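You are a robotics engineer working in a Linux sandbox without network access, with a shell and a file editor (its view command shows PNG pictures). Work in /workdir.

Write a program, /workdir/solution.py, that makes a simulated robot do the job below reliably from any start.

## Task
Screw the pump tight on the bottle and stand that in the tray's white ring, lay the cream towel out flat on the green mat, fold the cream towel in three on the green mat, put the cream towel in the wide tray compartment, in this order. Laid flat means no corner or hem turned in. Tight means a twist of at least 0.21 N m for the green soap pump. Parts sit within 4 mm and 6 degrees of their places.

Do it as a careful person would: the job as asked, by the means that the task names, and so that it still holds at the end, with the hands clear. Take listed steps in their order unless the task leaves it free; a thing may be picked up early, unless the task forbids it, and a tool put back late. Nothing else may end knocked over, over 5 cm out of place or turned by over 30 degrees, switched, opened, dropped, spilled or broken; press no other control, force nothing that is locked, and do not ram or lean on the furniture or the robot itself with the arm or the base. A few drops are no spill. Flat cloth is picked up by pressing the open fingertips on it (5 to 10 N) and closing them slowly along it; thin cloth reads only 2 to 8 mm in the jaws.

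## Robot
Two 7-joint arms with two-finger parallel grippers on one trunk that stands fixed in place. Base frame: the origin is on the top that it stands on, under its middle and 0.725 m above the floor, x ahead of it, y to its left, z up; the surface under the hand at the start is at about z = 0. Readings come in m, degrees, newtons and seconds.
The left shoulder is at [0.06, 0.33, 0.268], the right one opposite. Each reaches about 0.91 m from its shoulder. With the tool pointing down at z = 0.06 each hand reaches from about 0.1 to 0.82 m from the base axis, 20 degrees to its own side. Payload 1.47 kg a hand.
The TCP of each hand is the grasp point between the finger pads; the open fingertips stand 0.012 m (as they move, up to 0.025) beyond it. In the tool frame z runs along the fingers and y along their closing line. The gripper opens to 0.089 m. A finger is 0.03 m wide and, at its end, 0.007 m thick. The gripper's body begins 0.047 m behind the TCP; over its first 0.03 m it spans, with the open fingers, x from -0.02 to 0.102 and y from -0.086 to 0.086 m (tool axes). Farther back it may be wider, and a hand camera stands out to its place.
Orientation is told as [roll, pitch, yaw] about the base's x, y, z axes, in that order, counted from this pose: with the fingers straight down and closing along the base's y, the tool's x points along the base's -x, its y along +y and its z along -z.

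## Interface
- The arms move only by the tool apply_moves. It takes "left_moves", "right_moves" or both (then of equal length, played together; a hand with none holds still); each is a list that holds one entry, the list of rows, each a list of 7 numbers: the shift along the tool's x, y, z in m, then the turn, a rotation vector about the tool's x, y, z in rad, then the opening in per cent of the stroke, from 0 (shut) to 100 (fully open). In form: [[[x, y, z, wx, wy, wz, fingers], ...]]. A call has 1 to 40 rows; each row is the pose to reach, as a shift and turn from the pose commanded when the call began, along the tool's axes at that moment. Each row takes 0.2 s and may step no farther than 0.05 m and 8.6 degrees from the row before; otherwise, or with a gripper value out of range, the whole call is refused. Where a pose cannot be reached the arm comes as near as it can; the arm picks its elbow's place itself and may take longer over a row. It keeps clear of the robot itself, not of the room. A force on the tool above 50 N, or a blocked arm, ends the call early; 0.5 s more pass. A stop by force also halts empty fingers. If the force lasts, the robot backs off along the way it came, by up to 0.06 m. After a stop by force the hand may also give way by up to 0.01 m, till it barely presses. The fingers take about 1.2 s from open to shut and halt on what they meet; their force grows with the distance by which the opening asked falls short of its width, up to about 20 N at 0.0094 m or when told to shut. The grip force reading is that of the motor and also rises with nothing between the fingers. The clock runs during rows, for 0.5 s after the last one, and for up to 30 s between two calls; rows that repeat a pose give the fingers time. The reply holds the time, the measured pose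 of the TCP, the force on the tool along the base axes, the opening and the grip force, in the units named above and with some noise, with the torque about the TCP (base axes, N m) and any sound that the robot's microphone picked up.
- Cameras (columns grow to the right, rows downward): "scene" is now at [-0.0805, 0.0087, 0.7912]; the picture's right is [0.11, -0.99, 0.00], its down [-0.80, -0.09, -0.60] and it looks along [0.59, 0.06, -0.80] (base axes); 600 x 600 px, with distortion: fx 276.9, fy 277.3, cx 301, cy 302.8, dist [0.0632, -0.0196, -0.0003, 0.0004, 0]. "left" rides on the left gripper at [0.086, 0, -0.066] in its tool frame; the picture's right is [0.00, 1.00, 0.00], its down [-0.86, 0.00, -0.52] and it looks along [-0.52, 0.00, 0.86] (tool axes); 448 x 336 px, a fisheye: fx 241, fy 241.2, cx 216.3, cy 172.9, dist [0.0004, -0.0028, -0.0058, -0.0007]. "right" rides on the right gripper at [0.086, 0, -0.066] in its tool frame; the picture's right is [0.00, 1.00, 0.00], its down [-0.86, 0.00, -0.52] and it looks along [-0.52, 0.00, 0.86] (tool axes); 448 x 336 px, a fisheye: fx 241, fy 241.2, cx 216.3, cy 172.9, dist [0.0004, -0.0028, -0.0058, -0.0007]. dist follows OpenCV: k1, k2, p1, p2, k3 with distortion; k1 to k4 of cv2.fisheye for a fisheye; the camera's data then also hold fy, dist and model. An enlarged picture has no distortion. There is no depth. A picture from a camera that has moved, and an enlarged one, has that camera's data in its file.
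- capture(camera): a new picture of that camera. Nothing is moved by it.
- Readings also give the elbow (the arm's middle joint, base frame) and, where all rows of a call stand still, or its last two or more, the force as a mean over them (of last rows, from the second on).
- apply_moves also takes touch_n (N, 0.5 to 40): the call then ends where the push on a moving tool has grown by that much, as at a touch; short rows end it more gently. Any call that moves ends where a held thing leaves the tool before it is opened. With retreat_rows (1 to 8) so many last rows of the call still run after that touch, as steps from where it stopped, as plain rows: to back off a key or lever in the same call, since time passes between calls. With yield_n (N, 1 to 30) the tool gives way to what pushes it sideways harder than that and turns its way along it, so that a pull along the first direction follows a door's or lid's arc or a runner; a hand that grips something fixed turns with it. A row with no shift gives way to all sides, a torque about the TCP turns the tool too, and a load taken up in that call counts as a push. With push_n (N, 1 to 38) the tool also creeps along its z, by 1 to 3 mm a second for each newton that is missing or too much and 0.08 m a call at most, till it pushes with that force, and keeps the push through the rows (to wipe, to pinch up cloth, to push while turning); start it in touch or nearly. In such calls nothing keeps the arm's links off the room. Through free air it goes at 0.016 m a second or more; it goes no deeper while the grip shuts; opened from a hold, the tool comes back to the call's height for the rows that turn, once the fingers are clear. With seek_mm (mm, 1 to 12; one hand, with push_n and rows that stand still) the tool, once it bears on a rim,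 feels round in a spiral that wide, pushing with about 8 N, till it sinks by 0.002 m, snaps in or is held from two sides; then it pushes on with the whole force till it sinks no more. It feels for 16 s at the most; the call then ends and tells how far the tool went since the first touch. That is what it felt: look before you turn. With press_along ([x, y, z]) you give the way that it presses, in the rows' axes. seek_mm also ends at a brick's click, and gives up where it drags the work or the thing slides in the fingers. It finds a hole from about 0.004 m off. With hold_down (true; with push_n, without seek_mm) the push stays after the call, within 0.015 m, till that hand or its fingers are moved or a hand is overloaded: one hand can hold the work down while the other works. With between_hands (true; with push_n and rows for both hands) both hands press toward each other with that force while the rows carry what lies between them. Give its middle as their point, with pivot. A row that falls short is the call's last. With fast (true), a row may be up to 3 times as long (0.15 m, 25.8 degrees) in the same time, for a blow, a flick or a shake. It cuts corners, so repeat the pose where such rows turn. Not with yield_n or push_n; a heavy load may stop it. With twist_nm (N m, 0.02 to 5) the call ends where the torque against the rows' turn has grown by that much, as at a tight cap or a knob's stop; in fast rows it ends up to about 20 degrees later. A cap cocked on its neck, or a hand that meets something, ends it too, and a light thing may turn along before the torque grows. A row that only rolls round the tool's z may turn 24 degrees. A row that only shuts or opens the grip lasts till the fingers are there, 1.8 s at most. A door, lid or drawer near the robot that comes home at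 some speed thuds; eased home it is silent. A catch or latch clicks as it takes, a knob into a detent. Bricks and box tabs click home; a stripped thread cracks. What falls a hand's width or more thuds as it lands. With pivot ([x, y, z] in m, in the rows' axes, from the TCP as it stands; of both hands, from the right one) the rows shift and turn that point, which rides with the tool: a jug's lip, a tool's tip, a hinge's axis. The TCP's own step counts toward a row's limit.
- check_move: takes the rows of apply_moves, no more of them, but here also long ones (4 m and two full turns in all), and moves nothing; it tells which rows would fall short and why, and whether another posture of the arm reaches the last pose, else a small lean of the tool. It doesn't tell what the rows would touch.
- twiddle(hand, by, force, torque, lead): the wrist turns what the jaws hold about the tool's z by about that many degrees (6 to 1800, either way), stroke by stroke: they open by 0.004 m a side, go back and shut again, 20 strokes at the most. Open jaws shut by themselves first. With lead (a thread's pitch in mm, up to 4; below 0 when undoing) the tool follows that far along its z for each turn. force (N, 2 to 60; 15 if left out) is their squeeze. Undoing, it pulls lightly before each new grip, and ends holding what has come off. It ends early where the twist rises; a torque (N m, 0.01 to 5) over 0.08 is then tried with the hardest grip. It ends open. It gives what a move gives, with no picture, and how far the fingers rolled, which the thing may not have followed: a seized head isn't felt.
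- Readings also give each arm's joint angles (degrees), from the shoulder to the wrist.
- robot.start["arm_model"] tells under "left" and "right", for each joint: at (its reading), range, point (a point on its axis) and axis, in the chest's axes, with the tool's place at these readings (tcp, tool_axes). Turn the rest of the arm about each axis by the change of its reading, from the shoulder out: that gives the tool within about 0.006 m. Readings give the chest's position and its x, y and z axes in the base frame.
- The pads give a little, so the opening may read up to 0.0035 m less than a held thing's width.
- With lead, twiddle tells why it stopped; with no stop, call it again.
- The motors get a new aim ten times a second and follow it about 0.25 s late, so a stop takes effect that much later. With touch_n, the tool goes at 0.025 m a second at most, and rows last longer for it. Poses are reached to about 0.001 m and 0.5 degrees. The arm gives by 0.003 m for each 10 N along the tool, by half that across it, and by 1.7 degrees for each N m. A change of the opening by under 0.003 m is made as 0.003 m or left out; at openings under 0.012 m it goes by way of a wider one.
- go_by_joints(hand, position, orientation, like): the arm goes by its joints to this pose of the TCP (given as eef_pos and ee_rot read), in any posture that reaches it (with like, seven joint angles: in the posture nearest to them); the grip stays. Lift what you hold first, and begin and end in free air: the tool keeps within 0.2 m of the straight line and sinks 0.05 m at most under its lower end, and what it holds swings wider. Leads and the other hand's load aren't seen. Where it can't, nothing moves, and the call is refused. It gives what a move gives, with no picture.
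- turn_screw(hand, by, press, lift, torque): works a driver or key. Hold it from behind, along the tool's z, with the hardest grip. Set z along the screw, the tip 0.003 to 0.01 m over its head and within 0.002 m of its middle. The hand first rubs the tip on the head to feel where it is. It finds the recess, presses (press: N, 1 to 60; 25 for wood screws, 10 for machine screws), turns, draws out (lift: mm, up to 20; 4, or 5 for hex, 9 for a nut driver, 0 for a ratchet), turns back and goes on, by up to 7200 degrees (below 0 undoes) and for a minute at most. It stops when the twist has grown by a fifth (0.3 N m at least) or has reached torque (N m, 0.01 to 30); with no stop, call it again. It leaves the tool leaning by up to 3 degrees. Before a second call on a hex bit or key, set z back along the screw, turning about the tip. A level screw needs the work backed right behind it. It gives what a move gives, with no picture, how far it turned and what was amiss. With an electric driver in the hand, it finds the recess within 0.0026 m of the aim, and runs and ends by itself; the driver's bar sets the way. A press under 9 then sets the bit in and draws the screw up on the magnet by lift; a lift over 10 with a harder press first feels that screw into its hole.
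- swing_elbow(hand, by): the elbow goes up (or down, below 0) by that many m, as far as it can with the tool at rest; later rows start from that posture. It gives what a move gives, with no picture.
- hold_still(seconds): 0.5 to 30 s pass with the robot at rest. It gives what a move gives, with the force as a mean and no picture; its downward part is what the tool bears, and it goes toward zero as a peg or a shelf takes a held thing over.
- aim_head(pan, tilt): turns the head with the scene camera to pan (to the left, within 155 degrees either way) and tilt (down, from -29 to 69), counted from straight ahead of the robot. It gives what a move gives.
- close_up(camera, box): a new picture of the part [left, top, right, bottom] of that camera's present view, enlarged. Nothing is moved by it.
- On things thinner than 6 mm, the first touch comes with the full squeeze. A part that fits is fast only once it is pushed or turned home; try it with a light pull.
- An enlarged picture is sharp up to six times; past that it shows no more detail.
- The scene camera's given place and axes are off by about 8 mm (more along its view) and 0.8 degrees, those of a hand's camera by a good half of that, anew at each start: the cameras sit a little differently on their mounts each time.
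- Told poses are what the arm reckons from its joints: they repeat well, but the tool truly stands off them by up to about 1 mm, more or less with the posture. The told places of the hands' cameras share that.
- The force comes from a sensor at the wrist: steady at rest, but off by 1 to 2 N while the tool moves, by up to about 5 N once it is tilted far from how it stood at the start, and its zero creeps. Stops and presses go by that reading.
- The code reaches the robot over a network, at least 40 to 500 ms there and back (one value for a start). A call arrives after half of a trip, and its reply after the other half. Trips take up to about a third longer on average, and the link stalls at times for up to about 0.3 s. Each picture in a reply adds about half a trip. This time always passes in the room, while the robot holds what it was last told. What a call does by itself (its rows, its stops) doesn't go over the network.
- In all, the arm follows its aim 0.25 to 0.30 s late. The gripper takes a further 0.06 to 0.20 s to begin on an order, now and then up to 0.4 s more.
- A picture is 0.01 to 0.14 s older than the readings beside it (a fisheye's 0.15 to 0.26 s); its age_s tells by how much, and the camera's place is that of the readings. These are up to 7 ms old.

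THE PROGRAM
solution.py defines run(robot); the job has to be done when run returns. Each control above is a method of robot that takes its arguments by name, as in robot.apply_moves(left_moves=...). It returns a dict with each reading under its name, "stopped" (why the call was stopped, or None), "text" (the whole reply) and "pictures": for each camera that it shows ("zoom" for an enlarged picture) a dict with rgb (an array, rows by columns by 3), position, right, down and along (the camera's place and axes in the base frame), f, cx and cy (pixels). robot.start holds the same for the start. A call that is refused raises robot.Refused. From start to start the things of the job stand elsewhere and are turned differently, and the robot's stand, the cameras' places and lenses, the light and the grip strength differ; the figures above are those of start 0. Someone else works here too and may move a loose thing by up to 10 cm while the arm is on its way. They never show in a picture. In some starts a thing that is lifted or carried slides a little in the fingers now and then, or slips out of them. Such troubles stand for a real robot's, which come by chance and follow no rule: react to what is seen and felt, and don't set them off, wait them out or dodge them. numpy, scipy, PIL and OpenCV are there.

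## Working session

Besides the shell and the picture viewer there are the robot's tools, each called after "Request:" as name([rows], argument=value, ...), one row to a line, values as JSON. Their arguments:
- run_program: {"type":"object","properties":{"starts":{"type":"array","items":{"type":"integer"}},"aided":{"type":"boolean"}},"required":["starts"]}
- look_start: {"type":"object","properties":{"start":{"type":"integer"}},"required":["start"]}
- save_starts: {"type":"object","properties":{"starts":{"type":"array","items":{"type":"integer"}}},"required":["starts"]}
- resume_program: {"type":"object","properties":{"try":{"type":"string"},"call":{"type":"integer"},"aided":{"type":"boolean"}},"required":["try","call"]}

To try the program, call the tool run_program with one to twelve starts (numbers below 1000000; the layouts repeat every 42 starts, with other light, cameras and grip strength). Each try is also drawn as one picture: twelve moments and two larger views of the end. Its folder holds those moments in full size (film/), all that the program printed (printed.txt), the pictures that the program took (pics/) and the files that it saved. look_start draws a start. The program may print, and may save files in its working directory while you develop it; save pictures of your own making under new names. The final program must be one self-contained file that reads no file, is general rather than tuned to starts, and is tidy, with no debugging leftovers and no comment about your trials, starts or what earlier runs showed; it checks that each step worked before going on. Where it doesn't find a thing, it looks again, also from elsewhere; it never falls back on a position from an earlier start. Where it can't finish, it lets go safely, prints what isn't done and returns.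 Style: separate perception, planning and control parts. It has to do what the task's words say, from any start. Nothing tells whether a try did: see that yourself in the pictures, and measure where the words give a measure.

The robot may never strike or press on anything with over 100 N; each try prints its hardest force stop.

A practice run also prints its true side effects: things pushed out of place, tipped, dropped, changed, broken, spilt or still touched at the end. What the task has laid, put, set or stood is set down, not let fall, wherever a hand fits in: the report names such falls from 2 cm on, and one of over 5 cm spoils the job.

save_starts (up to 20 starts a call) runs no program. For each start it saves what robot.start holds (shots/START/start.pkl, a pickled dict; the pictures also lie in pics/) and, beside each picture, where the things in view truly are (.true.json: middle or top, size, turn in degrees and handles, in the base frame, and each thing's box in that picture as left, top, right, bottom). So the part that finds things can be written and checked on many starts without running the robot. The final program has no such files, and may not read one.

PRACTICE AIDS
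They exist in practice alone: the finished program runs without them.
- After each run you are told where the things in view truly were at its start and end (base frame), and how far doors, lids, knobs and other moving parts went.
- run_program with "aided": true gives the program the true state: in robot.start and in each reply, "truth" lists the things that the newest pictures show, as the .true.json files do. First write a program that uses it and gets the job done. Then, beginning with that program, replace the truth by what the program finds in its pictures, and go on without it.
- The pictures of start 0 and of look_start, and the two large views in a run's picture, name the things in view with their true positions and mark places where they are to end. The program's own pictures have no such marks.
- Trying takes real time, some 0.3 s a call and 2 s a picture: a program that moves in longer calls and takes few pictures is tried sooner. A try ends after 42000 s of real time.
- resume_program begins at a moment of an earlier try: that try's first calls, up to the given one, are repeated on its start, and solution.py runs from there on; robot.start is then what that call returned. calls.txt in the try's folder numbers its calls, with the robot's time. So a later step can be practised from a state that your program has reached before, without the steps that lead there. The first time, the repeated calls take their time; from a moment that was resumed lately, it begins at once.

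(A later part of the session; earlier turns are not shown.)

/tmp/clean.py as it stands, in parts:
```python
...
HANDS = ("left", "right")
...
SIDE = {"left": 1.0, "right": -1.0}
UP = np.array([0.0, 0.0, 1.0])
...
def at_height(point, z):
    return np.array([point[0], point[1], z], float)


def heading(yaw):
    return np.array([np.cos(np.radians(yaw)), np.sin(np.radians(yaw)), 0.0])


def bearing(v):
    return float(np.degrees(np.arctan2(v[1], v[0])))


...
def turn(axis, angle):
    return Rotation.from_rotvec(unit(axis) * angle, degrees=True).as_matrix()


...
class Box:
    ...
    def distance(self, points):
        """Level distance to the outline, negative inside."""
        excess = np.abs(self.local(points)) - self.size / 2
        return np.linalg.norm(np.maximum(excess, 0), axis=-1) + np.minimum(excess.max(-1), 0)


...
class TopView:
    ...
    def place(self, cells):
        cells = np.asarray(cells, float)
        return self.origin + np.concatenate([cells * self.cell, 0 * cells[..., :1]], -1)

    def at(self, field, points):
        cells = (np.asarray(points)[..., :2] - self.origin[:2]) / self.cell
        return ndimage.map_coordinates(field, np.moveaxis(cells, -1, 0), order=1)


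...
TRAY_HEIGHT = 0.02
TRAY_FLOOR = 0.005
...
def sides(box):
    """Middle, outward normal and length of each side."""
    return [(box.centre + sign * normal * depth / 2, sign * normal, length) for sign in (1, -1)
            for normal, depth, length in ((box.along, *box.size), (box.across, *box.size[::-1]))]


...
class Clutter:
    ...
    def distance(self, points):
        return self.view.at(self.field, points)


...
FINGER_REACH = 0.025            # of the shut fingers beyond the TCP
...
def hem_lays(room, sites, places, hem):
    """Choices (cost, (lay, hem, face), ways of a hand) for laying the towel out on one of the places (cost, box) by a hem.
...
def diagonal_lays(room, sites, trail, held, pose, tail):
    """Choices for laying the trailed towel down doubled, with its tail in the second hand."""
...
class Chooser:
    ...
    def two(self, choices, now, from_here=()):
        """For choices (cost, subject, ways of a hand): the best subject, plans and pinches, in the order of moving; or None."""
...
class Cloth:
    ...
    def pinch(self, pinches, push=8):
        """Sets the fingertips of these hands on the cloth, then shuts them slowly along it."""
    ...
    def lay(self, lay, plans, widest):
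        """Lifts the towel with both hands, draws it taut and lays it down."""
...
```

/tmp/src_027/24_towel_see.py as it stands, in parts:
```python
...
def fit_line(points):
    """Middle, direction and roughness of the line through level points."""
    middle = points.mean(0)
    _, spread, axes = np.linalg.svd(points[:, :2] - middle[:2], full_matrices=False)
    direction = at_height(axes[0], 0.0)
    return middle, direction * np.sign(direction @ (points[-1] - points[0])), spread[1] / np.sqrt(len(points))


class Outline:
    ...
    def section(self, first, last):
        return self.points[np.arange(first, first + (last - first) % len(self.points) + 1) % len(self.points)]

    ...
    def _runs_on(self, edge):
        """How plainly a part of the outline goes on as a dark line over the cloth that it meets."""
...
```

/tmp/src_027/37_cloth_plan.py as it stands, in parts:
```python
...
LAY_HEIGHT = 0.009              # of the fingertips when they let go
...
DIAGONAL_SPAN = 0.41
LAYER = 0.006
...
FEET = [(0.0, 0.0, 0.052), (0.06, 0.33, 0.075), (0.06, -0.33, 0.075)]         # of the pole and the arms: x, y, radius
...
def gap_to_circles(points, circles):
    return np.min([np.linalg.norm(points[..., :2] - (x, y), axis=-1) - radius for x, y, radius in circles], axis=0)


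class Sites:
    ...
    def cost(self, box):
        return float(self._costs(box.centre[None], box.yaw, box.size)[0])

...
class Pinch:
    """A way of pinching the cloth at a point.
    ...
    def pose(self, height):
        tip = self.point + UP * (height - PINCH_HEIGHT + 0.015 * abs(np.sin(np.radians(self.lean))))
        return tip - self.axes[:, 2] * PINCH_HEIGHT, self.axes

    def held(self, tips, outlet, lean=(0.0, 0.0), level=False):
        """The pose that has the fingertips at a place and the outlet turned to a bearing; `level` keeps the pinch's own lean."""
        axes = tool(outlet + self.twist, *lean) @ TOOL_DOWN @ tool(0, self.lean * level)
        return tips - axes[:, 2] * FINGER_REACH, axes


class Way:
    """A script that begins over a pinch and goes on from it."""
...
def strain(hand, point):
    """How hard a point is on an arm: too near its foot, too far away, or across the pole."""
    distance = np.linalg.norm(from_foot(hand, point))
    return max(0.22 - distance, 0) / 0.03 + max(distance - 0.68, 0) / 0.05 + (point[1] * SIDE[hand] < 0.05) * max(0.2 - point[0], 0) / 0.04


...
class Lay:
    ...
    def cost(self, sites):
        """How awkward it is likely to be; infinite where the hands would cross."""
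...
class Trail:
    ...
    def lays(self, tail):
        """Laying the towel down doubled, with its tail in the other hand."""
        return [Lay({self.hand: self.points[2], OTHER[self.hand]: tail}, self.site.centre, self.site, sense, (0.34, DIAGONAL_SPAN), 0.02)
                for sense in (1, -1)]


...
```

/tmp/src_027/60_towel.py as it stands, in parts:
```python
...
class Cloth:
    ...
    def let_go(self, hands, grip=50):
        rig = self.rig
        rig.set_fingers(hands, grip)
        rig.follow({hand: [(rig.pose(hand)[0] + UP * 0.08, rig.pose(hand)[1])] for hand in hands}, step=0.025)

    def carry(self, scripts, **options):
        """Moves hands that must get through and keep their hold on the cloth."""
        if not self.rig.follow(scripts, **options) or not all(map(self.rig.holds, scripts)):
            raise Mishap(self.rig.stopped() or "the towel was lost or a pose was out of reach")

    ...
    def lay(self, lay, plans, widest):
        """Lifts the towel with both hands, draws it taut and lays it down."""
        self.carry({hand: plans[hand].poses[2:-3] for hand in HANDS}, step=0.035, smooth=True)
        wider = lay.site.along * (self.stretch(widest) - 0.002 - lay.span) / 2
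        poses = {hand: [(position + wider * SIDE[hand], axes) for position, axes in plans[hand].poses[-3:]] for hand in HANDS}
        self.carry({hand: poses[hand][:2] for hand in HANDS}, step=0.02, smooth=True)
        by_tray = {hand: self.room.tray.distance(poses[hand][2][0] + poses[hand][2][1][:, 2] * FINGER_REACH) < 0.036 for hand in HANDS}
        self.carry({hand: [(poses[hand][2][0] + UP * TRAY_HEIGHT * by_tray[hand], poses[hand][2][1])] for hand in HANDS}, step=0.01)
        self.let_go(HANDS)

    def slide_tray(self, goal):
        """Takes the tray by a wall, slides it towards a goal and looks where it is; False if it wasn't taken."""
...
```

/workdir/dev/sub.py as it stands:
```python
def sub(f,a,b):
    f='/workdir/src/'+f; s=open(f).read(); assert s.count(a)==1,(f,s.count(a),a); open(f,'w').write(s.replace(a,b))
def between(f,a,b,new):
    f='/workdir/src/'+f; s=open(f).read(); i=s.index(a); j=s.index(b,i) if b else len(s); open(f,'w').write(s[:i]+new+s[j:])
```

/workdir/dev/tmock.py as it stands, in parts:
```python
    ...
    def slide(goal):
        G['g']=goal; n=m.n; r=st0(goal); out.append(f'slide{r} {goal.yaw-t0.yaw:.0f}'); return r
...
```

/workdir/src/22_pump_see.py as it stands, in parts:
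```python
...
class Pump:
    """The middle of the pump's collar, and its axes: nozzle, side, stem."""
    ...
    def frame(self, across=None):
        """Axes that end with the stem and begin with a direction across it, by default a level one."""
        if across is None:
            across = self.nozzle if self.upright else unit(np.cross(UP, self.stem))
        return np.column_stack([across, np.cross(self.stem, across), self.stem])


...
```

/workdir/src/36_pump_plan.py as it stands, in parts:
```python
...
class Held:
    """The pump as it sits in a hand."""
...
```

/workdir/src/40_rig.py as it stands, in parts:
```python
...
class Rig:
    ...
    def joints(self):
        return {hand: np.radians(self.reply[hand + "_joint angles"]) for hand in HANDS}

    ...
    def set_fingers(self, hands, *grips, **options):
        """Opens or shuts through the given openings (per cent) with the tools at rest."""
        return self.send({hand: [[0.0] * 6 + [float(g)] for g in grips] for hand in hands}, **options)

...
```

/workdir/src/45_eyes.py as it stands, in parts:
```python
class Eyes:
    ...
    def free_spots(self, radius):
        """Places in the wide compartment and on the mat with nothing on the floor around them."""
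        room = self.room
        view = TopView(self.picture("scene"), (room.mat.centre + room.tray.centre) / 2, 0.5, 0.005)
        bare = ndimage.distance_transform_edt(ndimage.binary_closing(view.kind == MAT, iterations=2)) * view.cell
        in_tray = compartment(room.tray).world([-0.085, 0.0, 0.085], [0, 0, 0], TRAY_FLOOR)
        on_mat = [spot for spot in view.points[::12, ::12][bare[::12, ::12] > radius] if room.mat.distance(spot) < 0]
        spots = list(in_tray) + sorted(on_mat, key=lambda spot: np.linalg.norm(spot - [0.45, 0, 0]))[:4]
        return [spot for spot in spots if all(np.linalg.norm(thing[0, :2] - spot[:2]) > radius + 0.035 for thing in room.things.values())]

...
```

```bash
cd /workdir && cat src/37_cloth_plan.py
```

```text
# ---------------------------------------------------------------- planning: the towel

PINCH_HEIGHT = 0.02
FINGER_REACH = 0.025            # of the shut fingers beyond the TCP
HOVER_HEIGHT = 0.12
LAY_HEIGHT = 0.009              # of the fingertips when they let go
HANG_HEIGHT = 0.495
HEM_INSET = 0.014               # from a hem to the middle of the fingers that pinch it
SIDE_INSET = 0.02               # and from the hem's end
HEM_OPENING = 0.036
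HEM_BITE = HEM_INSET + HEM_OPENING / 2          # the depth of the cloth that such a pinch gathers
PACKET_INSET = 0.012            # from the end of the folded towel to the middle of the fingers
PACKET_OPENING = 0.07
DIAGONAL_SPAN = 0.41
LAYER = 0.006
DOUBLED_SIZE = np.array([0.48, 0.22])
FIRST_FLAP = TOWEL_SIZE[0] / 3 - 0.01         # the rest of a third goes into the crease
TRAY_SLIDE = 0.035              # how far the tray may be moved out of the way
TRAY_TURN = 22.0
FEET = [(0.0, 0.0, 0.052), (0.06, 0.33, 0.075), (0.06, -0.33, 0.075)]         # of the pole and the arms: x, y, radius


def compartment(tray):
    return Box(tray.world(*COMPARTMENT_IN_TRAY), tray.yaw + 90, COMPARTMENT_SIZE[::-1])


def gap_to_circles(points, circles):
    return np.min([np.linalg.norm(points[..., :2] - (x, y), axis=-1) - radius for x, y, radius in circles], axis=0)


class Sites:
    """Rates places for the towel: on the mat, give or take `overhang`, and clear of all that stands about."""

    def __init__(self, room, overhang, tray=None):
        self.mat, self.view = room.mat, room.clutter.view
        points, tray = self.view.points, tray or room.tray
        bottle = [(*tray.world(*RING_IN_TRAY)[:2], 0.045)]
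        wishes = [(tray.distance(points), 0.025, 0.015), (room.clutter.field, 0.03, 0.012), (points[..., 0], 0.06, 0.02),
                  (gap_to_circles(points, FEET), 0.03, 0.02), (gap_to_circles(points, bottle), 0.06, 0.025)]
        self.crowding = sum((np.maximum(wish - gap, 0) / scale) ** 2 + np.maximum(-gap, 0) / 0.003 for gap, wish, scale in wishes)
        self.field = self.crowding + (np.maximum(room.mat.distance(points) + 0.012, 0) / overhang) ** 2

    def _costs(self, centres, yaw, size):
        shape = Box([0, 0], yaw, size)
        values = self.view.at(self.field, centres[:, None] + np.vstack([shape.grid(45, 2), shape.grid(2, 27), shape.grid(7, 5)]))
        return values.max(1) + 2 * values.mean(1) + np.sum((centres[:, :2] - [0.4, 0.0]) ** 2, axis=1) / 0.25 ** 2

    def cost(self, box):
        return float(self._costs(box.centre[None], box.yaw, box.size)[0])

    def crowded(self, middle, yaw, length):
        """How hemmed in a line is."""
        return float(self.view.at(self.crowding, Box(middle, yaw, [length, 0]).grid(15, 1)).max())

    def best(self, size):
        """The better sites for a rectangle as (cost, box), the best first; they differ in their bearings."""
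        found = []
        for quarter, slant in itertools.product((0, 90), (0, -6, 6, -15, 15, -30, 30, 45)):
            yaw, centre = 90 + wrap(self.mat.yaw + quarter + slant - 90, 180), self.mat.centre
            for reach in (0.4, 0.05):
                centres = Box(centre, self.mat.yaw, [reach, reach]).grid(17, 17)
                costs = self._costs(centres, yaw, size)
                centre = centres[costs.argmin()]
            found.append((costs.min() + abs(slant) / 60, Box(centre, yaw, size)))
        found.sort(key=lambda site: site[0])
        return [site for i, site in enumerate(found) if site[0] < found[0][0] + 6
                and all(abs(wrap(site[1].yaw - better.yaw, 180)) > 10 for _, better in found[:i])]


class Pinch:
    """A way of pinching the cloth at a point.

    `outlet` is the bearing in which the cloth leaves the fingers; they close across it, turned by `twist`."""

    def __init__(self, point, outlet, twist, opening, cost=0.0, lean=0.0, scoop=0.0):
        self.point, self.outlet, self.twist, self.opening, self.cost, self.lean = point, outlet, twist, opening, cost, lean
        self.axes = turn(heading(outlet - 90), scoop) @ tool(outlet + twist, lean)

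    def pose(self, height):
        tip = self.point + UP * (height - PINCH_HEIGHT + 0.015 * abs(np.sin(np.radians(self.lean))))
        return tip - self.axes[:, 2] * PINCH_HEIGHT, self.axes

    def held(self, tips, outlet, lean=(0.0, 0.0), level=False):
        """The pose that has the fingertips at a place and the outlet turned to a bearing; `level` keeps the pinch's own lean."""
        axes = tool(outlet + self.twist, *lean) @ TOOL_DOWN @ tool(0, self.lean * level)
        return tips - axes[:, 2] * FINGER_REACH, axes


class Way:
    """A script that begins over a pinch and goes on from it."""

    def __init__(self, pinch, poses, cost=0.0):
        self.pinch, self.cost = pinch, pinch.cost + cost
        self.poses = [pinch.pose(HOVER_HEIGHT), pinch.pose(PINCH_HEIGHT)] + poses


def fingers_clear(room, point, yaw, opening):
    """Whether the open fingertips can land at a point without meeting the tray's walls, the robot or anything else."""
    spots = Box(point, yaw, [0.034, opening + 0.03]).grid(3, 7)
    walls = room.tray.distance(spots)
    inside = compartment(room.tray).distance(spots).max() < 0
    return (inside or walls.min() > 0.004) and gap_to_circles(spots, FEET).min() > 0.005 and room.clutter.distance(spots).min() > 0


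def pinches_among(room, places, outlet, opening, scoop=0.0, count=2):
    """Pinches at the cheapest of the places (cost, point, twist) that are clear, with the hand turned and leant variously."""
    places = sorted(((cost + 2 * count_near(room.misses, point, 0.008), point, twist) for cost, point, twist in places), key=lambda place: place[0])
    clear = [place for place in places if fingers_clear(room, place[1], outlet + place[2], opening)]
    return [Pinch(room.floor(point), outlet, twist + flip, opening, cost + abs(lean) / 20, lean, scoop)
            for cost, point, twist in clear[:count] for flip in (0, 180) for lean in (0, 25, -25)]


def corner_pinches(room, corner):
    """Wide pinches that gather a corner from both sides."""
    places = [(60 * more + abs(twist) / 30, corner.point + heading(corner.inward) * (0.025 + more), twist)
              for more in (0.0, 0.01, 0.025, 0.045, 0.075) for twist in (0, -20, 20, -45, 45, 90)]
    return pinches_among(room, places, corner.inward, 0.071)


def hem_pinches(room, hem, corner, freely=False):
    """Pinches that raise a ridge along a hem, near one of its ends; `freely` admits skew ones and those farther in."""
    along = hem.along if corner is hem.corners[0] else -hem.along
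    places = [(40 * more + (240 if freely else 120) * deeper + abs(skew) / 20,
               corner.point + along * (SIDE_INSET + more) - hem.outward * (HEM_INSET + deeper), 90 + skew)
              for more in (0.0, 0.02, 0.04) for deeper in (0.0, 0.01, 0.025) for skew in ((0, -20, 20) if freely else (0,))]
    return pinches_among(room, places, bearing(-hem.outward), HEM_OPENING, count=10 if freely else 2)


def from_foot(hand, point):
    return point - [0.06, 0.33 * SIDE[hand], 0.07]


def strain(hand, point):
    """How hard a point is on an arm: too near its foot, too far away, or across the pole."""
    distance = np.linalg.norm(from_foot(hand, point))
    return max(0.22 - distance, 0) / 0.03 + max(distance - 0.68, 0) / 0.05 + (point[1] * SIDE[hand] < 0.05) * max(0.2 - point[0], 0) / 0.04


def leaning(hand, point, angle):
    """A lean (angle, bearing) that eases a point: outwards for reach, inwards near the arm's own foot."""
    offset, angle = from_foot(hand, point), min(angle, 25) if point[2] < 0.08 else angle
    if np.linalg.norm(offset[:2]) < 0.32 and np.linalg.norm(offset) < 0.45:
        return 0.9 * angle, bearing(-offset - [0.15, 0, 0])
    return (angle, bearing(offset)) if np.linalg.norm(offset) > 0.55 else (0, 0)


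class Lay:
    """Holding the towel up by two points and drawing it down on a site.

    The site's first side points from the right hand to the left one; the hands go across it, `sense` times to its right.
    `span` is the distance between the fingertips, and `bite` the depth of the cloth that is gathered in them."""

    def __init__(self, points, over, site, sense, spans, bite):
        self.points, self.site, self.span, self.onward = points, site, spans[1], -site.across * sense
        self.first_yaw = 90 + wrap(bearing(points["left"] - points["right"]) - 90)
        self.swivel = 90 + wrap(site.yaw - 90) - self.first_yaw
        depth, onward = site.size[1], self.onward
        hang, end = depth - bite, site.centre + onward * (depth / 2 - bite + 0.003)
        self.start = site.centre - onward * (depth / 2 + 0.033)
        self.frames = [(over + (self.start - over) * t + UP * (hang + 0.075 - 0.03 * t), self.swivel * t, spans[0])
                       for t in np.linspace(0, 1, 2 + int(abs(self.swivel) // 45))]
        self.frames += [(middle, self.swivel, self.span) for middle in (
            self.start + onward * 0.07 + UP * (hang - 0.03), end + onward * 0.004 + UP * 0.035, end + UP * LAY_HEIGHT)]

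    def track(self, hand):
        """The hand's places, with the angle that the towel has turned by then."""
        return [(middle + heading(self.first_yaw + swivel) * span / 2 * SIDE[hand], swivel) for middle, swivel, span in self.frames]

    def cost(self, sites):
        """How awkward it is likely to be; infinite where the hands would cross."""
        slants = np.abs([self.first_yaw - 90, self.first_yaw + self.swivel - 90])
        if slants.max() > 112:
            return np.inf
        strains = [strain(hand, point) for hand in HANDS for point in (self.points[hand], self.track(hand)[-4][0], self.track(hand)[-1][0])]
        return (0.5 * np.sum((slants / 90) ** 2) + abs(self.swivel) / 150 + 0.6 * sum(strains)
                + 0.1 * sites.crowded(self.start, self.site.yaw, self.span))

    def ways(self, hand, pinches, slacks=(0,)):
        track = self.track(hand)
        return [Way(pinch, [pinch.pose(0.07)] + [pinch.held(p, pinch.outlet + swivel + slack, leaning(hand, p, lean)) for p, swivel in track],
                    abs(slack) / 40 + lean / 125) for pinch in pinches for slack in slacks for lean in (0, 25, 50)]


class Trail:
    """Lifting the towel by one point and drawing it down again, so that its lowest corner lies out on the site."""

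    def __init__(self, site, hand):
        self.site, self.hand, self.aside = site, hand, site.along * SIDE[hand]
        self.start, self.outlet = site.centre - self.aside * 0.07, bearing(-self.aside)
        self.points = [self.start + self.aside * run + UP * height
                       for run, height in ((0.0, HANG_HEIGHT), (0.08, 0.415), (0.29, 0.195), (0.29, 0.035))]

    def ways(self, pinches):
        return [Way(pinch, [pinch.pose(0.2)] + [pinch.held(p, self.outlet + slack, leaning(self.hand, p, lean)) for p in self.points],
                    abs(slack) / 120 + lean / 250)
                for pinch in pinches for slack in (0, -60, 60, -120, 120) for lean in (0, 25, 50)]

    def is_whole(self, tail):
        """Whether the tail came down as early as it does when the towel hangs from a corner."""
        return (tail - self.start) @ self.aside < 0.11

    def lays(self, tail):
        """Laying the towel down doubled, with its tail in the other hand."""
        return [Lay({self.hand: self.points[2], OTHER[self.hand]: tail}, self.site.centre, self.site, sense, (0.34, DIAGONAL_SPAN), 0.02)
                for sense in (1, -1)]


def trails(room, sites, corner):
    """Choices (cost, trail, hand, ways) for trailing the towel from a corner; the hand must not hide the tail from the head."""
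    pinches = corner_pinches(room, corner)
    for (cost, site), half_turn, hand in itertools.product(sites.best(DOUBLED_SIZE), (0, 180), HANDS):
        trail = Trail(site.facing(site.yaw + half_turn), hand)
        cost += min(lay.cost(sites) for lay in trail.lays(trail.start)) + strain(hand, corner.point) + 8 * max(-trail.aside[0] - 0.2, 0)
        yield cost, trail, hand, lambda trail=trail: trail.ways(pinches)


def hem_lays(room, sites, places, hem):
    """Choices (cost, (lay, hem, face), ways of a hand) for laying the towel out on one of the places (cost, box) by a hem.

    The face that is up stays up (1) or, if need be, comes to lie below (-1)."""
    square = {corner: corner.clean and corner.angle > 70 for corner in hem.corners}
    pinches = {c: hem_pinches(room, hem, c) if square[c] else corner_pinches(room, c) for c in hem.corners}
    if not all(pinches.values()):
        return
    held = [pinches[corner][0].point for corner in hem.corners]
    over = at_height(np.mean(held, 0) - hem.outward * 0.35 * hem.depth, 0.0)
    span = min(hem.length - 2 * SIDE_INSET, np.linalg.norm(held[0] - held[1]))
    for (cost, site), half_turn, sense, face in itertools.product(places, (0, 180), (1, -1), (1, -1)):
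        corners = dict(zip(HANDS, hem.corners[::-sense * face]))
        lay = Lay({hand: corners[hand].point for hand in HANDS}, over, site.facing(site.yaw + half_turn + 90 * (not hem.long)),
                  sense, (span - 0.005, span + 0.005), HEM_BITE)
        yield (hem.fault + cost + lay.cost(sites) + (face < 0) * (3 if all(square.values()) else 5), (lay, hem, face),
               lambda hand, lay=lay, at=corners: lay.ways(hand, pinches[at[hand]], (0,) if square[at[hand]] else (0, -30, 30)))


def diagonal_lays(room, sites, trail, held, pose, tail):
    """Choices for laying the trailed towel down doubled, with its tail in the second hand."""
    hand, other = trail.hand, OTHER[trail.hand]
    pinches = {hand: [Pinch(at_height(pose[0], 0.0), trail.outlet, held.twist, held.opening)], other: corner_pinches(room, tail)}

    def ways(lay, h):
        found = lay.ways(h, pinches[h], (0, -30, 30, -70, 70))
        for way in found if h == hand else []:
            way.poses[:3] = [pose] * 3
        return found
    return [(lay.cost(sites), lay, lambda h, lay=lay: ways(lay, h)) for lay in trail.lays(tail.point)]


def fold_ways(pinches, crease, out, tip_over, below):
    """Turning the flap that lies towards `out` over a crease, onto cloth that is `below` thick."""
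    ways = []
    for pinch in pinches:
        reach, poses = 2 * (pinch.point - crease) @ out - 0.012 - pinch.opening / 2, []
        for angle in (25, 60, 90, 120, 155, 180):
            share, rise = (1 - np.cos(np.radians(angle))) / 2, np.sin(np.radians(angle)) * 0.36 * reach
            axes = turn(np.cross(out, UP), tip_over * angle / 180) @ pinch.axes
            tips = pinch.point - out * reach * share + UP * (rise + 0.004 + angle / 180 * (below + 0.004 + tip_over / 7000))
            poses.append((tips - axes[:, 2] * FINGER_REACH, axes))
        away = poses[-1][0] - axes[:, 2] * 0.04
        ways.append(Way(pinch, poses + [(away, axes), (away + UP * 0.06, axes)]))
    return ways


def folds(room, box, tips, flap, below):
    """Choices for turning a flap over with both hands, from the end that the box faces; `tips` are the cloth's corners."""
    crease = box.world(box.size[0] / 2 - flap, 0)
    hem = Hem(tips[3], tips[0], False)

    def ways_of(corners, tip_over, freely):
        return lambda hand: fold_ways(hem_pinches(room, hem, corners[hand], freely), crease, box.along, tip_over, below)
    return [(cost - hem.along[1] * sense, box, ways_of(dict(zip(HANDS, hem.corners[::-sense])), tip_over, freely))
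            for sense in (1, -1) if hem.along[1] * sense > -0.4
            for cost, tip_over, freely in ((0.0, 45, False), (1.5, 0, False), (2.5, 0, True))]


def stow_ways(room, packet):
    """Taking the folded towel by one end, carrying it to the tray and drawing it down into the compartment."""
    place, ways = compartment(room.tray), []
    for end, sense in itertools.product((1, -1), (1, -1)):
        places = [(40 * abs(aside) + 100 * deeper, packet.world(end * (packet.size[0] / 2 - PACKET_INSET - deeper), aside), 90)
                  for aside in (0.0, -0.02, 0.02) for deeper in (0.0, 0.015, 0.03, 0.05)]
        for pinch in pinches_among(room, places, bearing(-end * packet.along), PACKET_OPENING, scoop=8.0):
            ahead, aside = packet.local(pinch.point) * end
            onward, drop = place.along * sense, packet.size[0] / 2 + ahead
            last = place.centre + onward * (ahead - 0.019) + place.across * sense * aside + UP * (TRAY_FLOOR + LAY_HEIGHT + LAYER)
            first = at_height(last - onward * (drop + 0.005), TRAY_FLOOR + drop + 0.01)
            passing = [gap_to_circles(np.linspace(packet.centre, first, 12), thing[:, [0, 1, 3]]).min() for thing in room.things.values()]
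            height = drop + (0.155 if min(passing, default=1.0) < 0.11 else 0.065)
            points = [at_height(first + onward * 0.01, height), first, first + onward * 0.06 - UP * 0.05,
                      last - onward * 0.035 + UP * 0.018, last, last + UP * 0.1]
            lifted, outlet = [pinch.pose(0.05), (at_height(packet.centre, height + FINGER_REACH), pinch.axes)], bearing(-onward)
            for tilt, level in itertools.product((0, 25, -25, 45), (True, False) if pinch.lean else (True,)):
                ways.append(Way(pinch, lifted + [pinch.held(p, outlet, (tilt, outlet), level) for p in points],
                                abs(tilt - 10) / 50 + abs(wrap(outlet - pinch.outlet)) / 150 + 4 * (not level)))
    return ways


def roomier_tray(room):
    """A place close by for the tray that leaves the flat towel much more of the mat, or None."""
    def cost(tray):
        return Sites(room, 0.025, tray).best(TOWEL_SIZE + [0.02, 0.06])[0][0]
    least, best, away = cost(room.tray) - 3.5, None, bearing(room.tray.centre - room.mat.centre)
    for share, aside in itertools.product((0, 0.5, -0.5, 1, -1), (0, 30, -30, 60, -60)) if least > 3 else ():
        tray = Box(room.tray.centre + heading(away + aside) * TRAY_SLIDE, room.tray.yaw + share * TRAY_TURN, TRAY_SIZE)
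        if room.clutter.distance(tray.grid(15, 15)).min() > 0:
            least, best = min((least, best), (cost(tray) + abs(share), tray), key=lambda option: option[0])
    return best


def tray_slides(room, goal, towel):
    """Ways of taking the tray by a wall and sliding it to a goal; the best ones need no twist from the fingers."""
    tray, ways = room.tray, []
    shift, spin = goal.centre - tray.centre, goal.yaw - tray.yaw
    torque = 0.16 ** 2 * np.radians(spin)           # of the friction under the tray, if its force equals the shift
    for (middle, normal, length), aside, twist, lean in itertools.product(sides(tray), np.linspace(-1, 1, 9), (90, 270), (0, 25, -25)):
        wall = Box(middle - normal * TRAY_WALL / 2 + np.cross(UP, normal) * aside * (length / 2 - 0.038), bearing(normal), [0.06, 0.05])
        if abs(tray.local(wall.centre)[0] - DIVIDER_IN_TRAY) > 0.028 and wall.distance(towel.points).min() > 0.02:
            twisting = abs(torque - np.cross(wall.centre - tray.centre, shift)[2]) / np.hypot(np.linalg.norm(shift), torque / 0.16)
            pinch = Pinch(at_height(wall.centre, TRAY_FLOOR + 0.009), wall.yaw, twist, 0.03, twisting / 0.03 + abs(lean) / 12, lean)
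            grip, axes = pinch.pose(PINCH_HEIGHT)
            end, axes = goal.world(*tray.local(grip), grip[2]), turn(UP, spin) @ axes
            ways.append(Way(pinch, [(end, axes), (end + UP * 0.08, axes)]))
    return ways


class Chooser:
    """Rehearses the more promising of some choices and takes the best; after setbacks it varies its choice."""

    def __init__(self, planner):
        self.planner, self.doubt, self.chance = planner, 0.0, np.random.default_rng(0)

    def _best(self, choices, rehearse, most=10):
        found = []
        costed = [(choice[0] + self.doubt * self.chance.normal(), choice[1:]) for choice in choices if np.isfinite(choice[0])]
        for cost, choice in sorted(costed, key=lambda pair: pair[0])[:most]:
            if len(found) == 3 or any(merit - paid > 11.0 - cost for merit, paid, _ in found):
                break
            merit, result = rehearse(*choice)
            found += [(merit, cost, result)] if result else []
        return max(found, key=lambda option: option[0] - option[1])[2] if found else None

    def _costs(self, ways):
        return np.array([way.cost for way in ways]) + 0.3 * self.doubt * self.chance.normal(size=len(ways))

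    def one(self, choices, now):
        """For choices (cost, subject, hand, ways): the best subject, hand, plans and ways; or None."""
        def rehearse(subject, hand, make_ways):
            ways = make_ways()
            plans = ways and self.planner.one(hand, [way.poses for way in ways], now, self._costs(ways))
            plan = plans and self.planner.reachable(hand, plans, now)
            return (plan.merit + 5.5, (subject, hand, plans, ways)) if plan else (0.0, None)
        return self._best(choices, rehearse)

    def two(self, choices, now, from_here=()):
        """For choices (cost, subject, ways of a hand): the best subject, plans and pinches, in the order of moving; or None."""
        def rehearse(subject, ways_of):
            ways = {hand: ways_of(hand) for hand in HANDS}
            plans = all(ways.values()) and self.planner.both({h: [way.poses for way in ways[h]] for h in HANDS}, now,
                                                             {h: self._costs(ways[h]) for h in HANDS}, from_here)
            for order in (HANDS, HANDS[::-1]) if plans else ():
                places, moving = dict(now), [hand for hand in order if hand not in from_here]
                for hand in moving:
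                    if not self.planner.route(hand, plans[hand].joints[0], places):
                        break
                    places[hand] = plans[hand].joints[0]
                else:
                    return plans["left"].merit, (subject, plans, {h: ways[h][plans[h].index].pinch for h in moving})
            return 0.0, None
        return self._best(choices, rehearse)
```

```bash
cd /workdir && grep -n '.\{128,\}' src/*.py | cut -c1-60; grep -niE "start [0-9]|run [0-9]|trial|earlier|debug|todo|family" src/*.py
```

```text
src/20_pic.py:20:    mat, table, tray = (ndimage.map_coordin
src/22_pump_see.py:153:    offsets = [(radius + np.array([-w
src/24_towel_see.py:77:            (a, back, rough_a), (b, o
src/24_towel_see.py:90:        return sorted(self.corners, k
src/24_towel_see.py:103:        On a doubled towel a hem cou
src/24_towel_see.py:129:            if not (corner.clean and
src/24_towel_see.py:135:            if (len(open_part) > 20 
src/24_towel_see.py:148:            dip = np.minimum(view.at
src/24_towel_see.py:217:        self.free |= outline.view.at
src/35_plan.py:165:        return routes[best] + [goal] if g
src/37_cloth_plan.py:40:        self.crowding = sum((np.maxi
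src/37_cloth_plan.py:45:        values = self.view.at(self.f
src/37_cloth_plan.py:84:        """The pose that has the fin
src/37_cloth_plan.py:102:    return (inside or walls.min() >
src/37_cloth_plan.py:107:    places = sorted(((cost + 2 * co
src/37_cloth_plan.py:136:    return max(0.22 - distance, 0) 
src/37_cloth_plan.py:167:        return [(middle + heading(s
src/37_cloth_plan.py:174:        strains = [strain(hand, poi
src/37_cloth_plan.py:180:        return [Way(pinch, [pinch.p
src/37_cloth_plan.py:194:        return [Way(pinch, [pinch.p
src/37_cloth_plan.py:204:        return [Lay({self.hand: sel
src/37_cloth_plan.py:209:    """Choices (cost, trail, hand, 
src/37_cloth_plan.py:213:        cost += min(lay.cost(sites)
src/37_cloth_plan.py:239:    pinches = {hand: [Pinch(at_heig
src/37_cloth_plan.py:285:            last = place.centre + o
src/37_cloth_plan.py:287:            passing = [gap_to_circl
src/37_cloth_plan.py:291:            lifted, outlet = [pinch
src/37_cloth_plan.py:315:    for (middle, normal, length), a
src/37_cloth_plan.py:316:        wall = Box(middle - normal 
src/37_cloth_plan.py:318:            twisting = abs(torque -
src/37_cloth_plan.py:319:            pinch = Pinch(at_height
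src/37_cloth_plan.py:355:        """For choices (cost, subje
src/40_rig.py:50:        misses = [float(m) + float(degrees)
src/45_eyes.py:52:        shots = [(camera, picture.axes, Pi
src/45_eyes.py:148:        return [spot for spot in spots if
src/50_pump.py:190:        self.held = Held(pose, Pump(known
src/50_pump.py:312:            if off < 10 or (off < 30 and 
src/50_pump.py:324:        rig.send({hand: [[0, 0, float(pit
src/50_pump.py:382:            plans = self.planner.one(hand
src/60_towel.py:36:                if rig.set_fingers([hand]
src/60_towel.py:71:        rig.follow({hand: [(rig.pose(hand
src/60_towel.py:80:        by_tray = {hand: self.room.tray.d
src/60_towel.py:81:        self.carry({hand: [(poses[hand][2
src/60_towel.py:126:        """Lays the towel out by one of 
src/60_towel.py:127:        chosen = self.chooser.two([choic
src/60_towel.py:136:        """Trails the towel from a corne
src/60_towel.py:152:                chosen = self.chooser.tw
src/60_towel.py:164:        """Turns a flap over from the ha
src/60_towel.py:165:        options = [self.chooser.two(fold
src/60_towel.py:200:            rig.follow({hand: [(position
src/62_laundry.py:102:            self.tried = [bearing(lay.
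src/62_laundry.py:12:        """`watch` is called before each step, to see that the earlier work still holds."""
```

```bash
cd /workdir && cat src/*.py > /tmp/before.py && cat > /tmp/ed3.py <<'EOF'
exec(open('/workdir/dev/sub.py').read())
F='37_cloth_plan.py'
sub(F,"""        self.crowding = sum((np.maximum(wish - gap, 0) / scale) ** 2 + np.maximum(-gap, 0) / 0.003 for gap, wish, scale in wishes)""",
"""        self.crowding = sum((np.maximum(wish - gap, 0) / scale) ** 2 + np.maximum(-gap, 0) / 0.003
                            for gap, wish, scale in wishes)""")
sub(F,"""    return (inside or walls.min() > 0.004) and gap_to_circles(spots, FEET).min() > 0.005 and room.clutter.distance(spots).min() > 0""",
"""    return ((inside or walls.min() > 0.004) and gap_to_circles(spots, FEET).min() > 0.005
            and room.clutter.distance(spots).min() > 0)""")
sub(F,"""twist) for cost, point, twist in places), key=lambda place: place[0])""","""twist) for cost, point, twist in places),
                    key=lambda place: place[0])""")
sub(F,"""    return max(0.22 - distance, 0) / 0.03 + max(distance - 0.68, 0) / 0.05 + (point[1] * SIDE[hand] < 0.05) * max(0.2 - point[0], 0) / 0.04""",
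"""    return (max(0.22 - distance, 0) / 0.03 + max(distance - 0.68, 0) / 0.05
            + (point[1] * SIDE[hand] < 0.05) * max(0.2 - point[0], 0) / 0.04)""")
sub(F,"""        return [(middle + heading(self.first_yaw + swivel) * span / 2 * SIDE[hand], swivel) for middle, swivel, span in self.frames]""",
"""        return [(middle + heading(self.first_yaw + swivel) * span / 2 * SIDE[hand], swivel)
                for middle, swivel, span in self.frames]""")
sub(F,"""        strains = [strain(hand, point) for hand in HANDS for point in (""","""        strains = [strain(hand, point) for hand in HANDS
                   for point in (""")
sub(F,"""        return [Way(pinch, [pinch.pose(0.07)] + [pinch.held(p,""","""        return [Way(pinch, [pinch.pose(0.07)]
                    + [pinch.held(p,""")
sub(F,"""        return [Way(pinch, [pinch.pose(0.2)] + [pinch.held(p,""","""        return [Way(pinch, [pinch.pose(0.2)]
                    + [pinch.held(p,""")
sub(F,"""self.site.centre, self.site, sense, (0.34, DIAGONAL_SPAN), 0.02)
                for sense in (1, -1)]""","""self.site.centre, self.site, sense,
                    (0.34, DIAGONAL_SPAN), 0.02) for sense in (1, -1)]""")
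sub(F,"""        cost += min(lay.cost(sites) for lay in trail.lays(trail.start)) + strain(hand, corner.point) + 8 * max(-trail.aside[0] - 0.2, 0)""",
"""        cost += (min(lay.cost(sites) for lay in trail.lays(trail.start)) + strain(hand, corner.point)
                 + 8 * max(-trail.aside[0] - 0.2, 0))""")
sub(F,"""    pinches = {hand: [Pinch(at_height(pose[0], 0.0), trail.outlet, held.twist, held.opening)], other:""","""    pinches = {hand: [Pinch(at_height(pose[0], 0.0), trail.outlet, held.twist, held.opening)],
               other:""")
sub(F,""" + place.across * sense * aside + UP * (TRAY_FLOOR + LAY_HEIGHT + LAYER)""",""" + place.across * sense * aside
                    + UP * (TRAY_FLOOR + LAY_HEIGHT + LAYER))""")
sub(F,"last = place.centre + onward","last = (place.centre + onward")
sub(F,"""thing[:, [0, 1, 3]]).min() for thing in""","""thing[:, [0, 1, 3]]).min()
                       for thing in""")
sub(F,"""    for (middle, normal, length), aside, twist, lean in itertools.product(sides(tray), np.linspace(-1, 1, 9), (90, 270), (0, 25, -25)):""",
"""    for (middle, normal, length), aside, twist, lean in itertools.product(sides(tray), np.linspace(-1, 1, 9),
                                                                          (90, 270), (0, 25, -25)):""")
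sub(F,"""(length / 2 - 0.038), bearing(normal), [0.06, 0.05])""","""(length / 2 - 0.038),
                   bearing(normal), [0.06, 0.05])""")
sub(F,"""            twisting = abs(torque - np.cross(wall.centre - tray.centre, shift)[2]) / np.hypot(np.linalg.norm(shift), torque / 0.16)""",
"""            twisting = (abs(torque - np.cross(wall.centre - tray.centre, shift)[2])
                        / np.hypot(np.linalg.norm(shift), torque / 0.16))""")
sub(F,"""wall.yaw, twist, 0.03, twisting / 0.03""","""wall.yaw, twist, 0.03,
                          twisting / 0.03""")
sub('45_eyes.py',"""        return [spot for spot in spots if all(""","""        return [spot for spot in spots
                if all(""")
EOF
python3 /tmp/ed3.py; grep -n '.\{131,\}' src/*.py
```

```text
src/24_towel_see.py:77:            (a, back, rough_a), (b, on, rough_b) = fit_line(self.section(i - 20, i - 3)[::-1]), fit_line(self.section(i + 3, i + 20))
src/24_towel_see.py:90:        return sorted(self.corners, key=lambda c: c.fault - 40 * np.linalg.norm(c.point - middle) + count_near(misses, c.point, 0.08))
src/24_towel_see.py:103:        On a doubled towel a hem counts if both corners are clean, or if it is a short one from a clean corner to one of its ends."""
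src/24_towel_see.py:129:            if not (corner.clean and corner.angle > 70 and 0.3 < length < 0.435 and (end.point - corner.point) @ way > 0.9 * length):
src/24_towel_see.py:135:            if (len(open_part) > 20 and bent < 1 and self._runs_on(open_part) > 0.027) if notches else (bent < 0.6 and length > 0.36):
src/24_towel_see.py:217:        self.free |= outline.view.at(ndimage.binary_dilation(outline.mask, iterations=5).astype(np.float32), self.view.points) > 0.5
src/50_pump.py:190:        self.held = Held(pose, Pump(known.collar + frame[:, 1:] @ slide[1:] * share, turn(closing, -tilt * share) @ roll @ known.axes))
src/60_towel.py:36:                if rig.set_fingers([hand], *[grips[0]] * 3, *grips, push_n=push, press_along=(rig.pose(hand)[1].T @ -UP).tolist()):
src/60_towel.py:80:        by_tray = {hand: self.room.tray.distance(poses[hand][2][0] + poses[hand][2][1][:, 2] * FINGER_REACH) < 0.036 for hand in HANDS}
src/60_towel.py:81:        self.carry({hand: [(poses[hand][2][0] + UP * TRAY_HEIGHT * by_tray[hand], poses[hand][2][1])] for hand in HANDS}, step=0.01)
src/60_towel.py:127:        chosen = self.chooser.two([choice for hem in hems for choice in hem_lays(self.room, sites, places, hem)], self.rig.joints())
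src/60_towel.py:152:                chosen = self.chooser.two(diagonal_lays(self.room, sites, trail, held, rig.pose(hand), tail), rig.joints(), [hand])
src/60_towel.py:164:        """Turns a flap over from the hardest of the ends that the boxes face, and gives that box; None unless the arms can do them all."""
src/62_laundry.py:102:            self.tried = [bearing(lay.onward) + face * (tried - bearing(hem.outward)) for tried in self.tried] + [bearing(lay.onward)]
```

```bash
cd /workdir && cat > /tmp/ed4.py <<'EOF'
exec(open('/workdir/dev/sub.py').read())
F='24_towel_see.py'
sub(F,"""            (a, back, rough_a), (b, on, rough_b) = fit_line(self.section(i - 20, i - 3)[::-1]), fit_line(self.section(i + 3, i + 20))""",
"""            a, back, rough_a = fit_line(self.section(i - 20, i - 3)[::-1])
            b, on, rough_b = fit_line(self.section(i + 3, i + 20))""")
sub(F,"sorted(self.corners, key=lambda c: c.fault - 40","sorted(self.corners,\n                      key=lambda c: c.fault - 40")
sub(F,'''short one from a clean corner to one of its ends."""''','''short one from a clean corner
        to one of its ends."""''')
sub(F,"0.3 < length < 0.435 and (end.point","0.3 < length < 0.435\n                    and (end.point")
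sub(F,"if (len(open_part) > 20 and bent < 1 and self._runs_on(open_part) > 0.027) if notches else (bent < 0.6 and length > 0.36):",
"if ((len(open_part) > 20 and bent < 1 and self._runs_on(open_part) > 0.027) if notches\n                    else (bent < 0.6 and length > 0.36)):")
sub(F,"""        self.free |= outline.view.at(ndimage.binary_dilation(outline.mask, iterations=5).astype(np.float32), self.view.points) > 0.5""",
"""        covered = ndimage.binary_dilation(outline.mask, iterations=5).astype(np.float32)
        self.free |= outline.view.at(covered, self.view.points) > 0.5""")
sub('50_pump.py',"""        self.held = Held(pose, Pump(known.collar + frame[:, 1:] @ slide[1:] * share, turn(closing, -tilt * share) @ roll @ known.axes))""",
"""        collar = known.collar + frame[:, 1:] @ slide[1:] * share
        self.held = Held(pose, Pump(collar, turn(closing, -tilt * share) @ roll @ known.axes))""")
F='60_towel.py'
sub(F,"""                if rig.set_fingers([hand], *[grips[0]] * 3, *grips, push_n=push, press_along=(rig.pose(hand)[1].T @ -UP).tolist()):""",
"""                down = (rig.pose(hand)[1].T @ -UP).tolist()
                if rig.set_fingers([hand], *[grips[0]] * 3, *grips, push_n=push, press_along=down):""")
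between(F,"        by_tray = {hand:","        self.let_go(HANDS)\n\n    def slide_tray","""        ends = {hand: poses[hand][2] for hand in HANDS}
        self.carry({hand: [(position + UP * TRAY_HEIGHT * (self.room.tray.distance(position + axes[:, 2] * FINGER_REACH) < 0.036),
                            axes)] for hand, (position, axes) in ends.items()}, step=0.01)
""")
sub(F,"""        chosen = self.chooser.two([choice for hem in hems for choice in hem_lays(self.room, sites, places, hem)], self.rig.joints())""",
"""        choices = [choice for hem in hems for choice in hem_lays(self.room, sites, places, hem)]
        chosen = self.chooser.two(choices, self.rig.joints())""")
sub(F,"""                chosen = self.chooser.two(diagonal_lays(self.room, sites, trail, held, rig.pose(hand), tail), rig.joints(), [hand])""",
"""                choices = diagonal_lays(self.room, sites, trail, held, rig.pose(hand), tail)
                chosen = self.chooser.two(choices, rig.joints(), [hand])""")
sub(F,'''"""Turns a flap over from the hardest of the ends that the boxes face, and gives that box; None unless the arms can do them all."""''',
'''"""Turns a flap over from the hardest of the ends that the boxes face, and gives that box.

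        Gives None unless the arms can do them all."""''')
sub('62_laundry.py',"""            self.tried = [bearing(lay.onward) + face * (tried - bearing(hem.outward)) for tried in self.tried] + [bearing(lay.onward)]""",
"""            onward = bearing(lay.onward)
            self.tried = [onward + face * (tried - bearing(hem.outward)) for tried in self.tried] + [onward]""")
EOF
python3 /tmp/ed4.py; sed -n 76,86p src/60_towel.py; grep -n '.\{131,\}' src/*.py; cat src/*.py > /tmp/after.py; python3 - <<'EOF'
import ast,difflib
a,b=[ast.unparse(ast.parse(open(f).read())).split('\n') for f in('/tmp/before.py','/tmp/after.py')]
for l in difflib.unified_diff(a,b,n=0,lineterm=''): print(l[:230])
EOF
python3 dev/undef.py /tmp/after.py
```

```text
        """Lifts the towel with both hands, draws it taut and lays it down."""
        self.carry({hand: plans[hand].poses[2:-3] for hand in HANDS}, step=0.035, smooth=True)
        wider = lay.site.along * (self.stretch(widest) - 0.002 - lay.span) / 2
        poses = {hand: [(position + wider * SIDE[hand], axes) for position, axes in plans[hand].poses[-3:]] for hand in HANDS}
        self.carry({hand: poses[hand][:2] for hand in HANDS}, step=0.02, smooth=True)
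        ends = {hand: poses[hand][2] for hand in HANDS}
        self.carry({hand: [(position + UP * TRAY_HEIGHT * (self.room.tray.distance(position + axes[:, 2] * FINGER_REACH) < 0.036),
                            axes)] for hand, (position, axes) in ends.items()}, step=0.01)
        self.let_go(HANDS)

    def slide_tray(self, goal):
--- 
+++ 
@@ -534 +534,2 @@
-            (a, back, rough_a), (b, on, rough_b) = (fit_line(self.section(i - 20, i - 3)[::-1]), fit_line(self.section(i + 3, i + 20)))
+            a, back, rough_a = fit_line(self.section(i - 20, i - 3)[::-1])
+            b, on, rough_b = fit_line(self.section(i + 3, i + 20))
@@ -560 +561,2 @@
-        On a doubled towel a hem counts if both corners are clean, or if it is a short one from a clean corner to one of its ends."""
+        On a doubled towel a hem counts if both corners are clean, or if it is a short one from a clean corner
+        to one of its ends."""
@@ -673 +675,2 @@
-        self.free |= outline.view.at(ndimage.binary_dilation(outline.mask, iterations=5).astype(np.float32), self.view.points) > 0.5
+        covered = ndimage.binary_dilation(outline.mask, iterations=5).astype(np.float32)
+        self.free |= outline.view.at(covered, self.view.points) > 0.5
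@@ -1949 +1952,2 @@
-        self.held = Held(pose, Pump(known.collar + frame[:, 1:] @ slide[1:] * share, turn(closing, -tilt * share) @ roll @ known.axes))
+        collar = known.collar + frame[:, 1:] @ slide[1:] * share
+        self.held = Held(pose, Pump(collar, turn(closing, -tilt * share) @ roll @ known.axes))
@@ -2211 +2215,2 @@
-                if rig.set_fingers([hand], *[grips[0]] * 3, *grips, push_n=push, press_along=(rig.pose(hand)[1].T @ -UP).tolist()):
+                down = (rig.pose(hand)[1].T @ -UP).tolist()
+                if rig.set_fingers([hand], *[grips[0]] * 3, *grips, push_n=push, press_along=down):
@@ -2255,2 +2260,2 @@
-        by_tray = {hand: self.room.tray.distance(poses[hand][2][0] + poses[hand][2][1][:, 2] * FINGER_REACH) < 0.036 for hand in HANDS}
-        self.carry({hand: [(poses[hand][2][0] + UP * TRAY_HEIGHT * by_tray[hand], poses[hand][2][1])] for hand in HANDS}, step=0.01)
+        ends = {hand: poses[hand][2] for hand in HANDS}
+        self.carry({hand: [(position + UP * TRAY_HEIGHT * (self.room.tray.distance(position + axes[:, 2] * FINGER_REACH) < 0.036), axes)] for hand, (position, axes) in ends.items()}, step=0.01)
@@ -2301 +2306,2 @@
-        chosen = self.chooser.two([choice for hem in hems for choice in hem_lays(self.room, sites, places, hem)], self.rig.joints())
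+        choices = [choice for hem in hems for choice in hem_lays(self.room, sites, places, hem)]
+        chosen = self.chooser.two(choices, self.rig.joints())
@@ -2326 +2332,2 @@
-                chosen = self.chooser.two(diagonal_lays(self.room, sites, trail, held, rig.pose(hand), tail), rig.joints(), [hand])
+                choices = diagonal_lays(self.room, sites, trail, held, rig.pose(hand), tail)
+                chosen = self.chooser.two(choices, rig.joints(), [hand])
@@ -2338 +2345,3 @@
-        """Turns a flap over from the hardest of the ends that the boxes face, and gives that box; None unless the arms can do them all."""
+        """Turns a flap over from the hardest of the ends that the boxes face, and gives that box.
+
+        Gives None unless the arms can do them all."""
@@ -2478 +2487,2 @@
-            self.tried = [bearing(lay.onward) + face * (tried - bearing(hem.outward)) for tried in self.tried] + [bearing(lay.onward)]
+            onward = bearing(lay.onward)
+            self.tried = [onward + face * (tried - bearing(hem.outward)) for tried in self.tried] + [onward]
```

```bash
cd /workdir && cat > /tmp/ed5.py <<'EOF'
exec(open('/workdir/dev/sub.py').read())
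between('60_towel.py',"        self.carry({hand: [(position + UP * TRAY_HEIGHT * (","        self.let_go(HANDS)\n\n    def slide_tray","""        for hand, (position, axes) in ends.items():
            if self.room.tray.distance(position + axes[:, 2] * FINGER_REACH) < 0.036:
                ends[hand] = position + UP * TRAY_HEIGHT, axes
        self.carry({hand: [end] for hand, end in ends.items()}, step=0.01)
""")
EOF
python3 /tmp/ed5.py; cat src/*.py > solution.py; python3 dev/undef.py solution.py; cat dev/tm.sh; head -c 1500 runs/027_start252/calls.txt; ls runs/027_start252 | grep -vE '^[pc][0-9]{3}\.' ; df -h /workdir | tail -1; du -sh runs
```

```text
#!/bin/bash
# tm.sh seed starts... : dry runs on two cores
export OMP_NUM_THREADS=1 OPENBLAS_NUM_THREADS=1; cd /workdir; seed=$1; shift; a=(); b=(); i=0
for s in "$@"; do if ((i%2)); then a+=($s); else b+=($s); fi; ((i++)); done
python3 dev/tmock.py $seed "${a[@]}" > /tmp/a.txt 2>&1 & python3 dev/tmock.py $seed "${b[@]}" > /tmp/b.txt 2>&1; wait; cat /tmp/a.txt /tmp/b.txt | sort -n | cut -c1-330
1 1.1 s go_by_joints
2 4.8 s go_by_joints
3 4.9 s capture
4 6.9 s go_by_joints
5 10.5 s go_by_joints
6 10.7 s capture
7 12.7 s go_by_joints
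8 12.8 s capture
9 16.5 s go_by_joints
10 17.4 s apply_moves
11 17.5 s capture
12 20.4 s go_by_joints
13 21.3 s apply_moves
14 21.4 s capture
15 24.0 s go_by_joints
16 24.9 s apply_moves
17 25.0 s capture
18 28.4 s go_by_joints
19 31.9 s go_by_joints
20 32.7 s apply_moves
21 32.9 s capture
22 34.6 s go_by_joints
23 35.5 s apply_moves
24 35.6 s capture
25 39.0 s go_by_joints
26 39.9 s apply_moves
27 40.0 s capture
28 42.5 s go_by_joints
29 52.3 s go_by_joints
30 54.0 s apply_moves
31 54.1 s close_up
32 55.2 s apply_moves
33 55.4 s capture
34 55.6 s close_up
35 58.2 s apply_moves
36 58.4 s close_up
37 60.0 s go_by_joints
38 60.9 s apply_moves
39 61.0 s close_up
40 65.2 s go_by_joints
41 66.1 s apply_moves
42 66.2 s close_up
43 68.3 s apply_moves
44 70.8 s go_by_joints
45 70.9 s check_move
46 72.0 s apply_moves
47 72.1 s close_up
48 74.2 s apply_moves
49 74.3 s close_up
50 76.8 s apply_moves
51 79.5 s apply_moves
52 81.2 s apply_moves
53 83.2 s apply_moves
54 86.6 s go_by_joints
55 86.7 s check_move
56 88.4 s apply_moves
57 88.5 s close_up
58 90.8 s apply_moves
59 91.0 s close_up
60 91.9 s close_up
61 93.3 s apply_moves
62 97.6 s apply_moves
63 100.4 s apply_moves
64 101.3 s apply_moves
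65 101.4 s close_up
66 104.5 s apply_moves
67 109.4 s apply_moves
68 110.3 s apply_moves
69 113.7 s go_by_joints
70 113.8 s check_move
71 113.9 s close_up
72calls.txt
film
film.png
log.txt
pics
printed.txt
solution.py
/dev/vda        252G   13G   69G  16% /
11G	runs
```

```bash
cd /workdir && timeout 570 dev/tm.sh 3 2 3 7 10 13 24 35 38
```

```text
2 t=251 cpu=12.2 prep14s c1.2 trail-l M0 L(31>0 m10.0) s(89>90 m9.4 off9 tr26 cl138) fold178 fold358 stow stowed
3 t=251 cpu=8.6 prep4s c1.8 trail-r M90 L(122>90 m8.2) L(89>90 m9.9 off9 tr22 cl216) fold269 fold89 stow stowed
7 t=263 cpu=8.6 slideTrue -11 prep8s c1.9 SLID[0.034 0.007] c1.6 trail-r M90 L(119>90 m10.0) L(84>90 m10.3 off9 tr16 cl216) fold90 fold270 stow stowed
10 t=259 cpu=9.0 slideTrue 11 prep7s c2.0 SLID[ 0.033 -0.01 ] c1.7 trail-r M90 L(61>90 m9.9) L(93>90 m9.4 off9 tr24 cl221) fold88 fold268 stow stowed
13 t=248 cpu=10.4 prep10s c0.8 trail-l M90 L(60>90 m10.9) L(99>90 m11.0 off9 tr27 cl99) fold273 fold93 stow stowed
24 t=283 cpu=7.0 slideTrue 0 prep12s c3.1 SLID[ 0.035 -0.004] c2.0 trail-l M90 L(121>90 m8.6) L(89>90 m9.3 off9 tr33 cl213) fold271 fold91 stow stowed
35 t=254 cpu=7.9 prep4s c1.8 trail-l M90 L(126>90 m9.7) L(88>90 m10.1 off9 tr13 cl221) fold271 fold91 stow stowed
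38 t=242 cpu=8.4 prep6s c1.9 trail-l M90 L(58>90 m10.3) L(91>90 m9.4 off9 tr14 cl83) fold269 fold89 stow stowed
```

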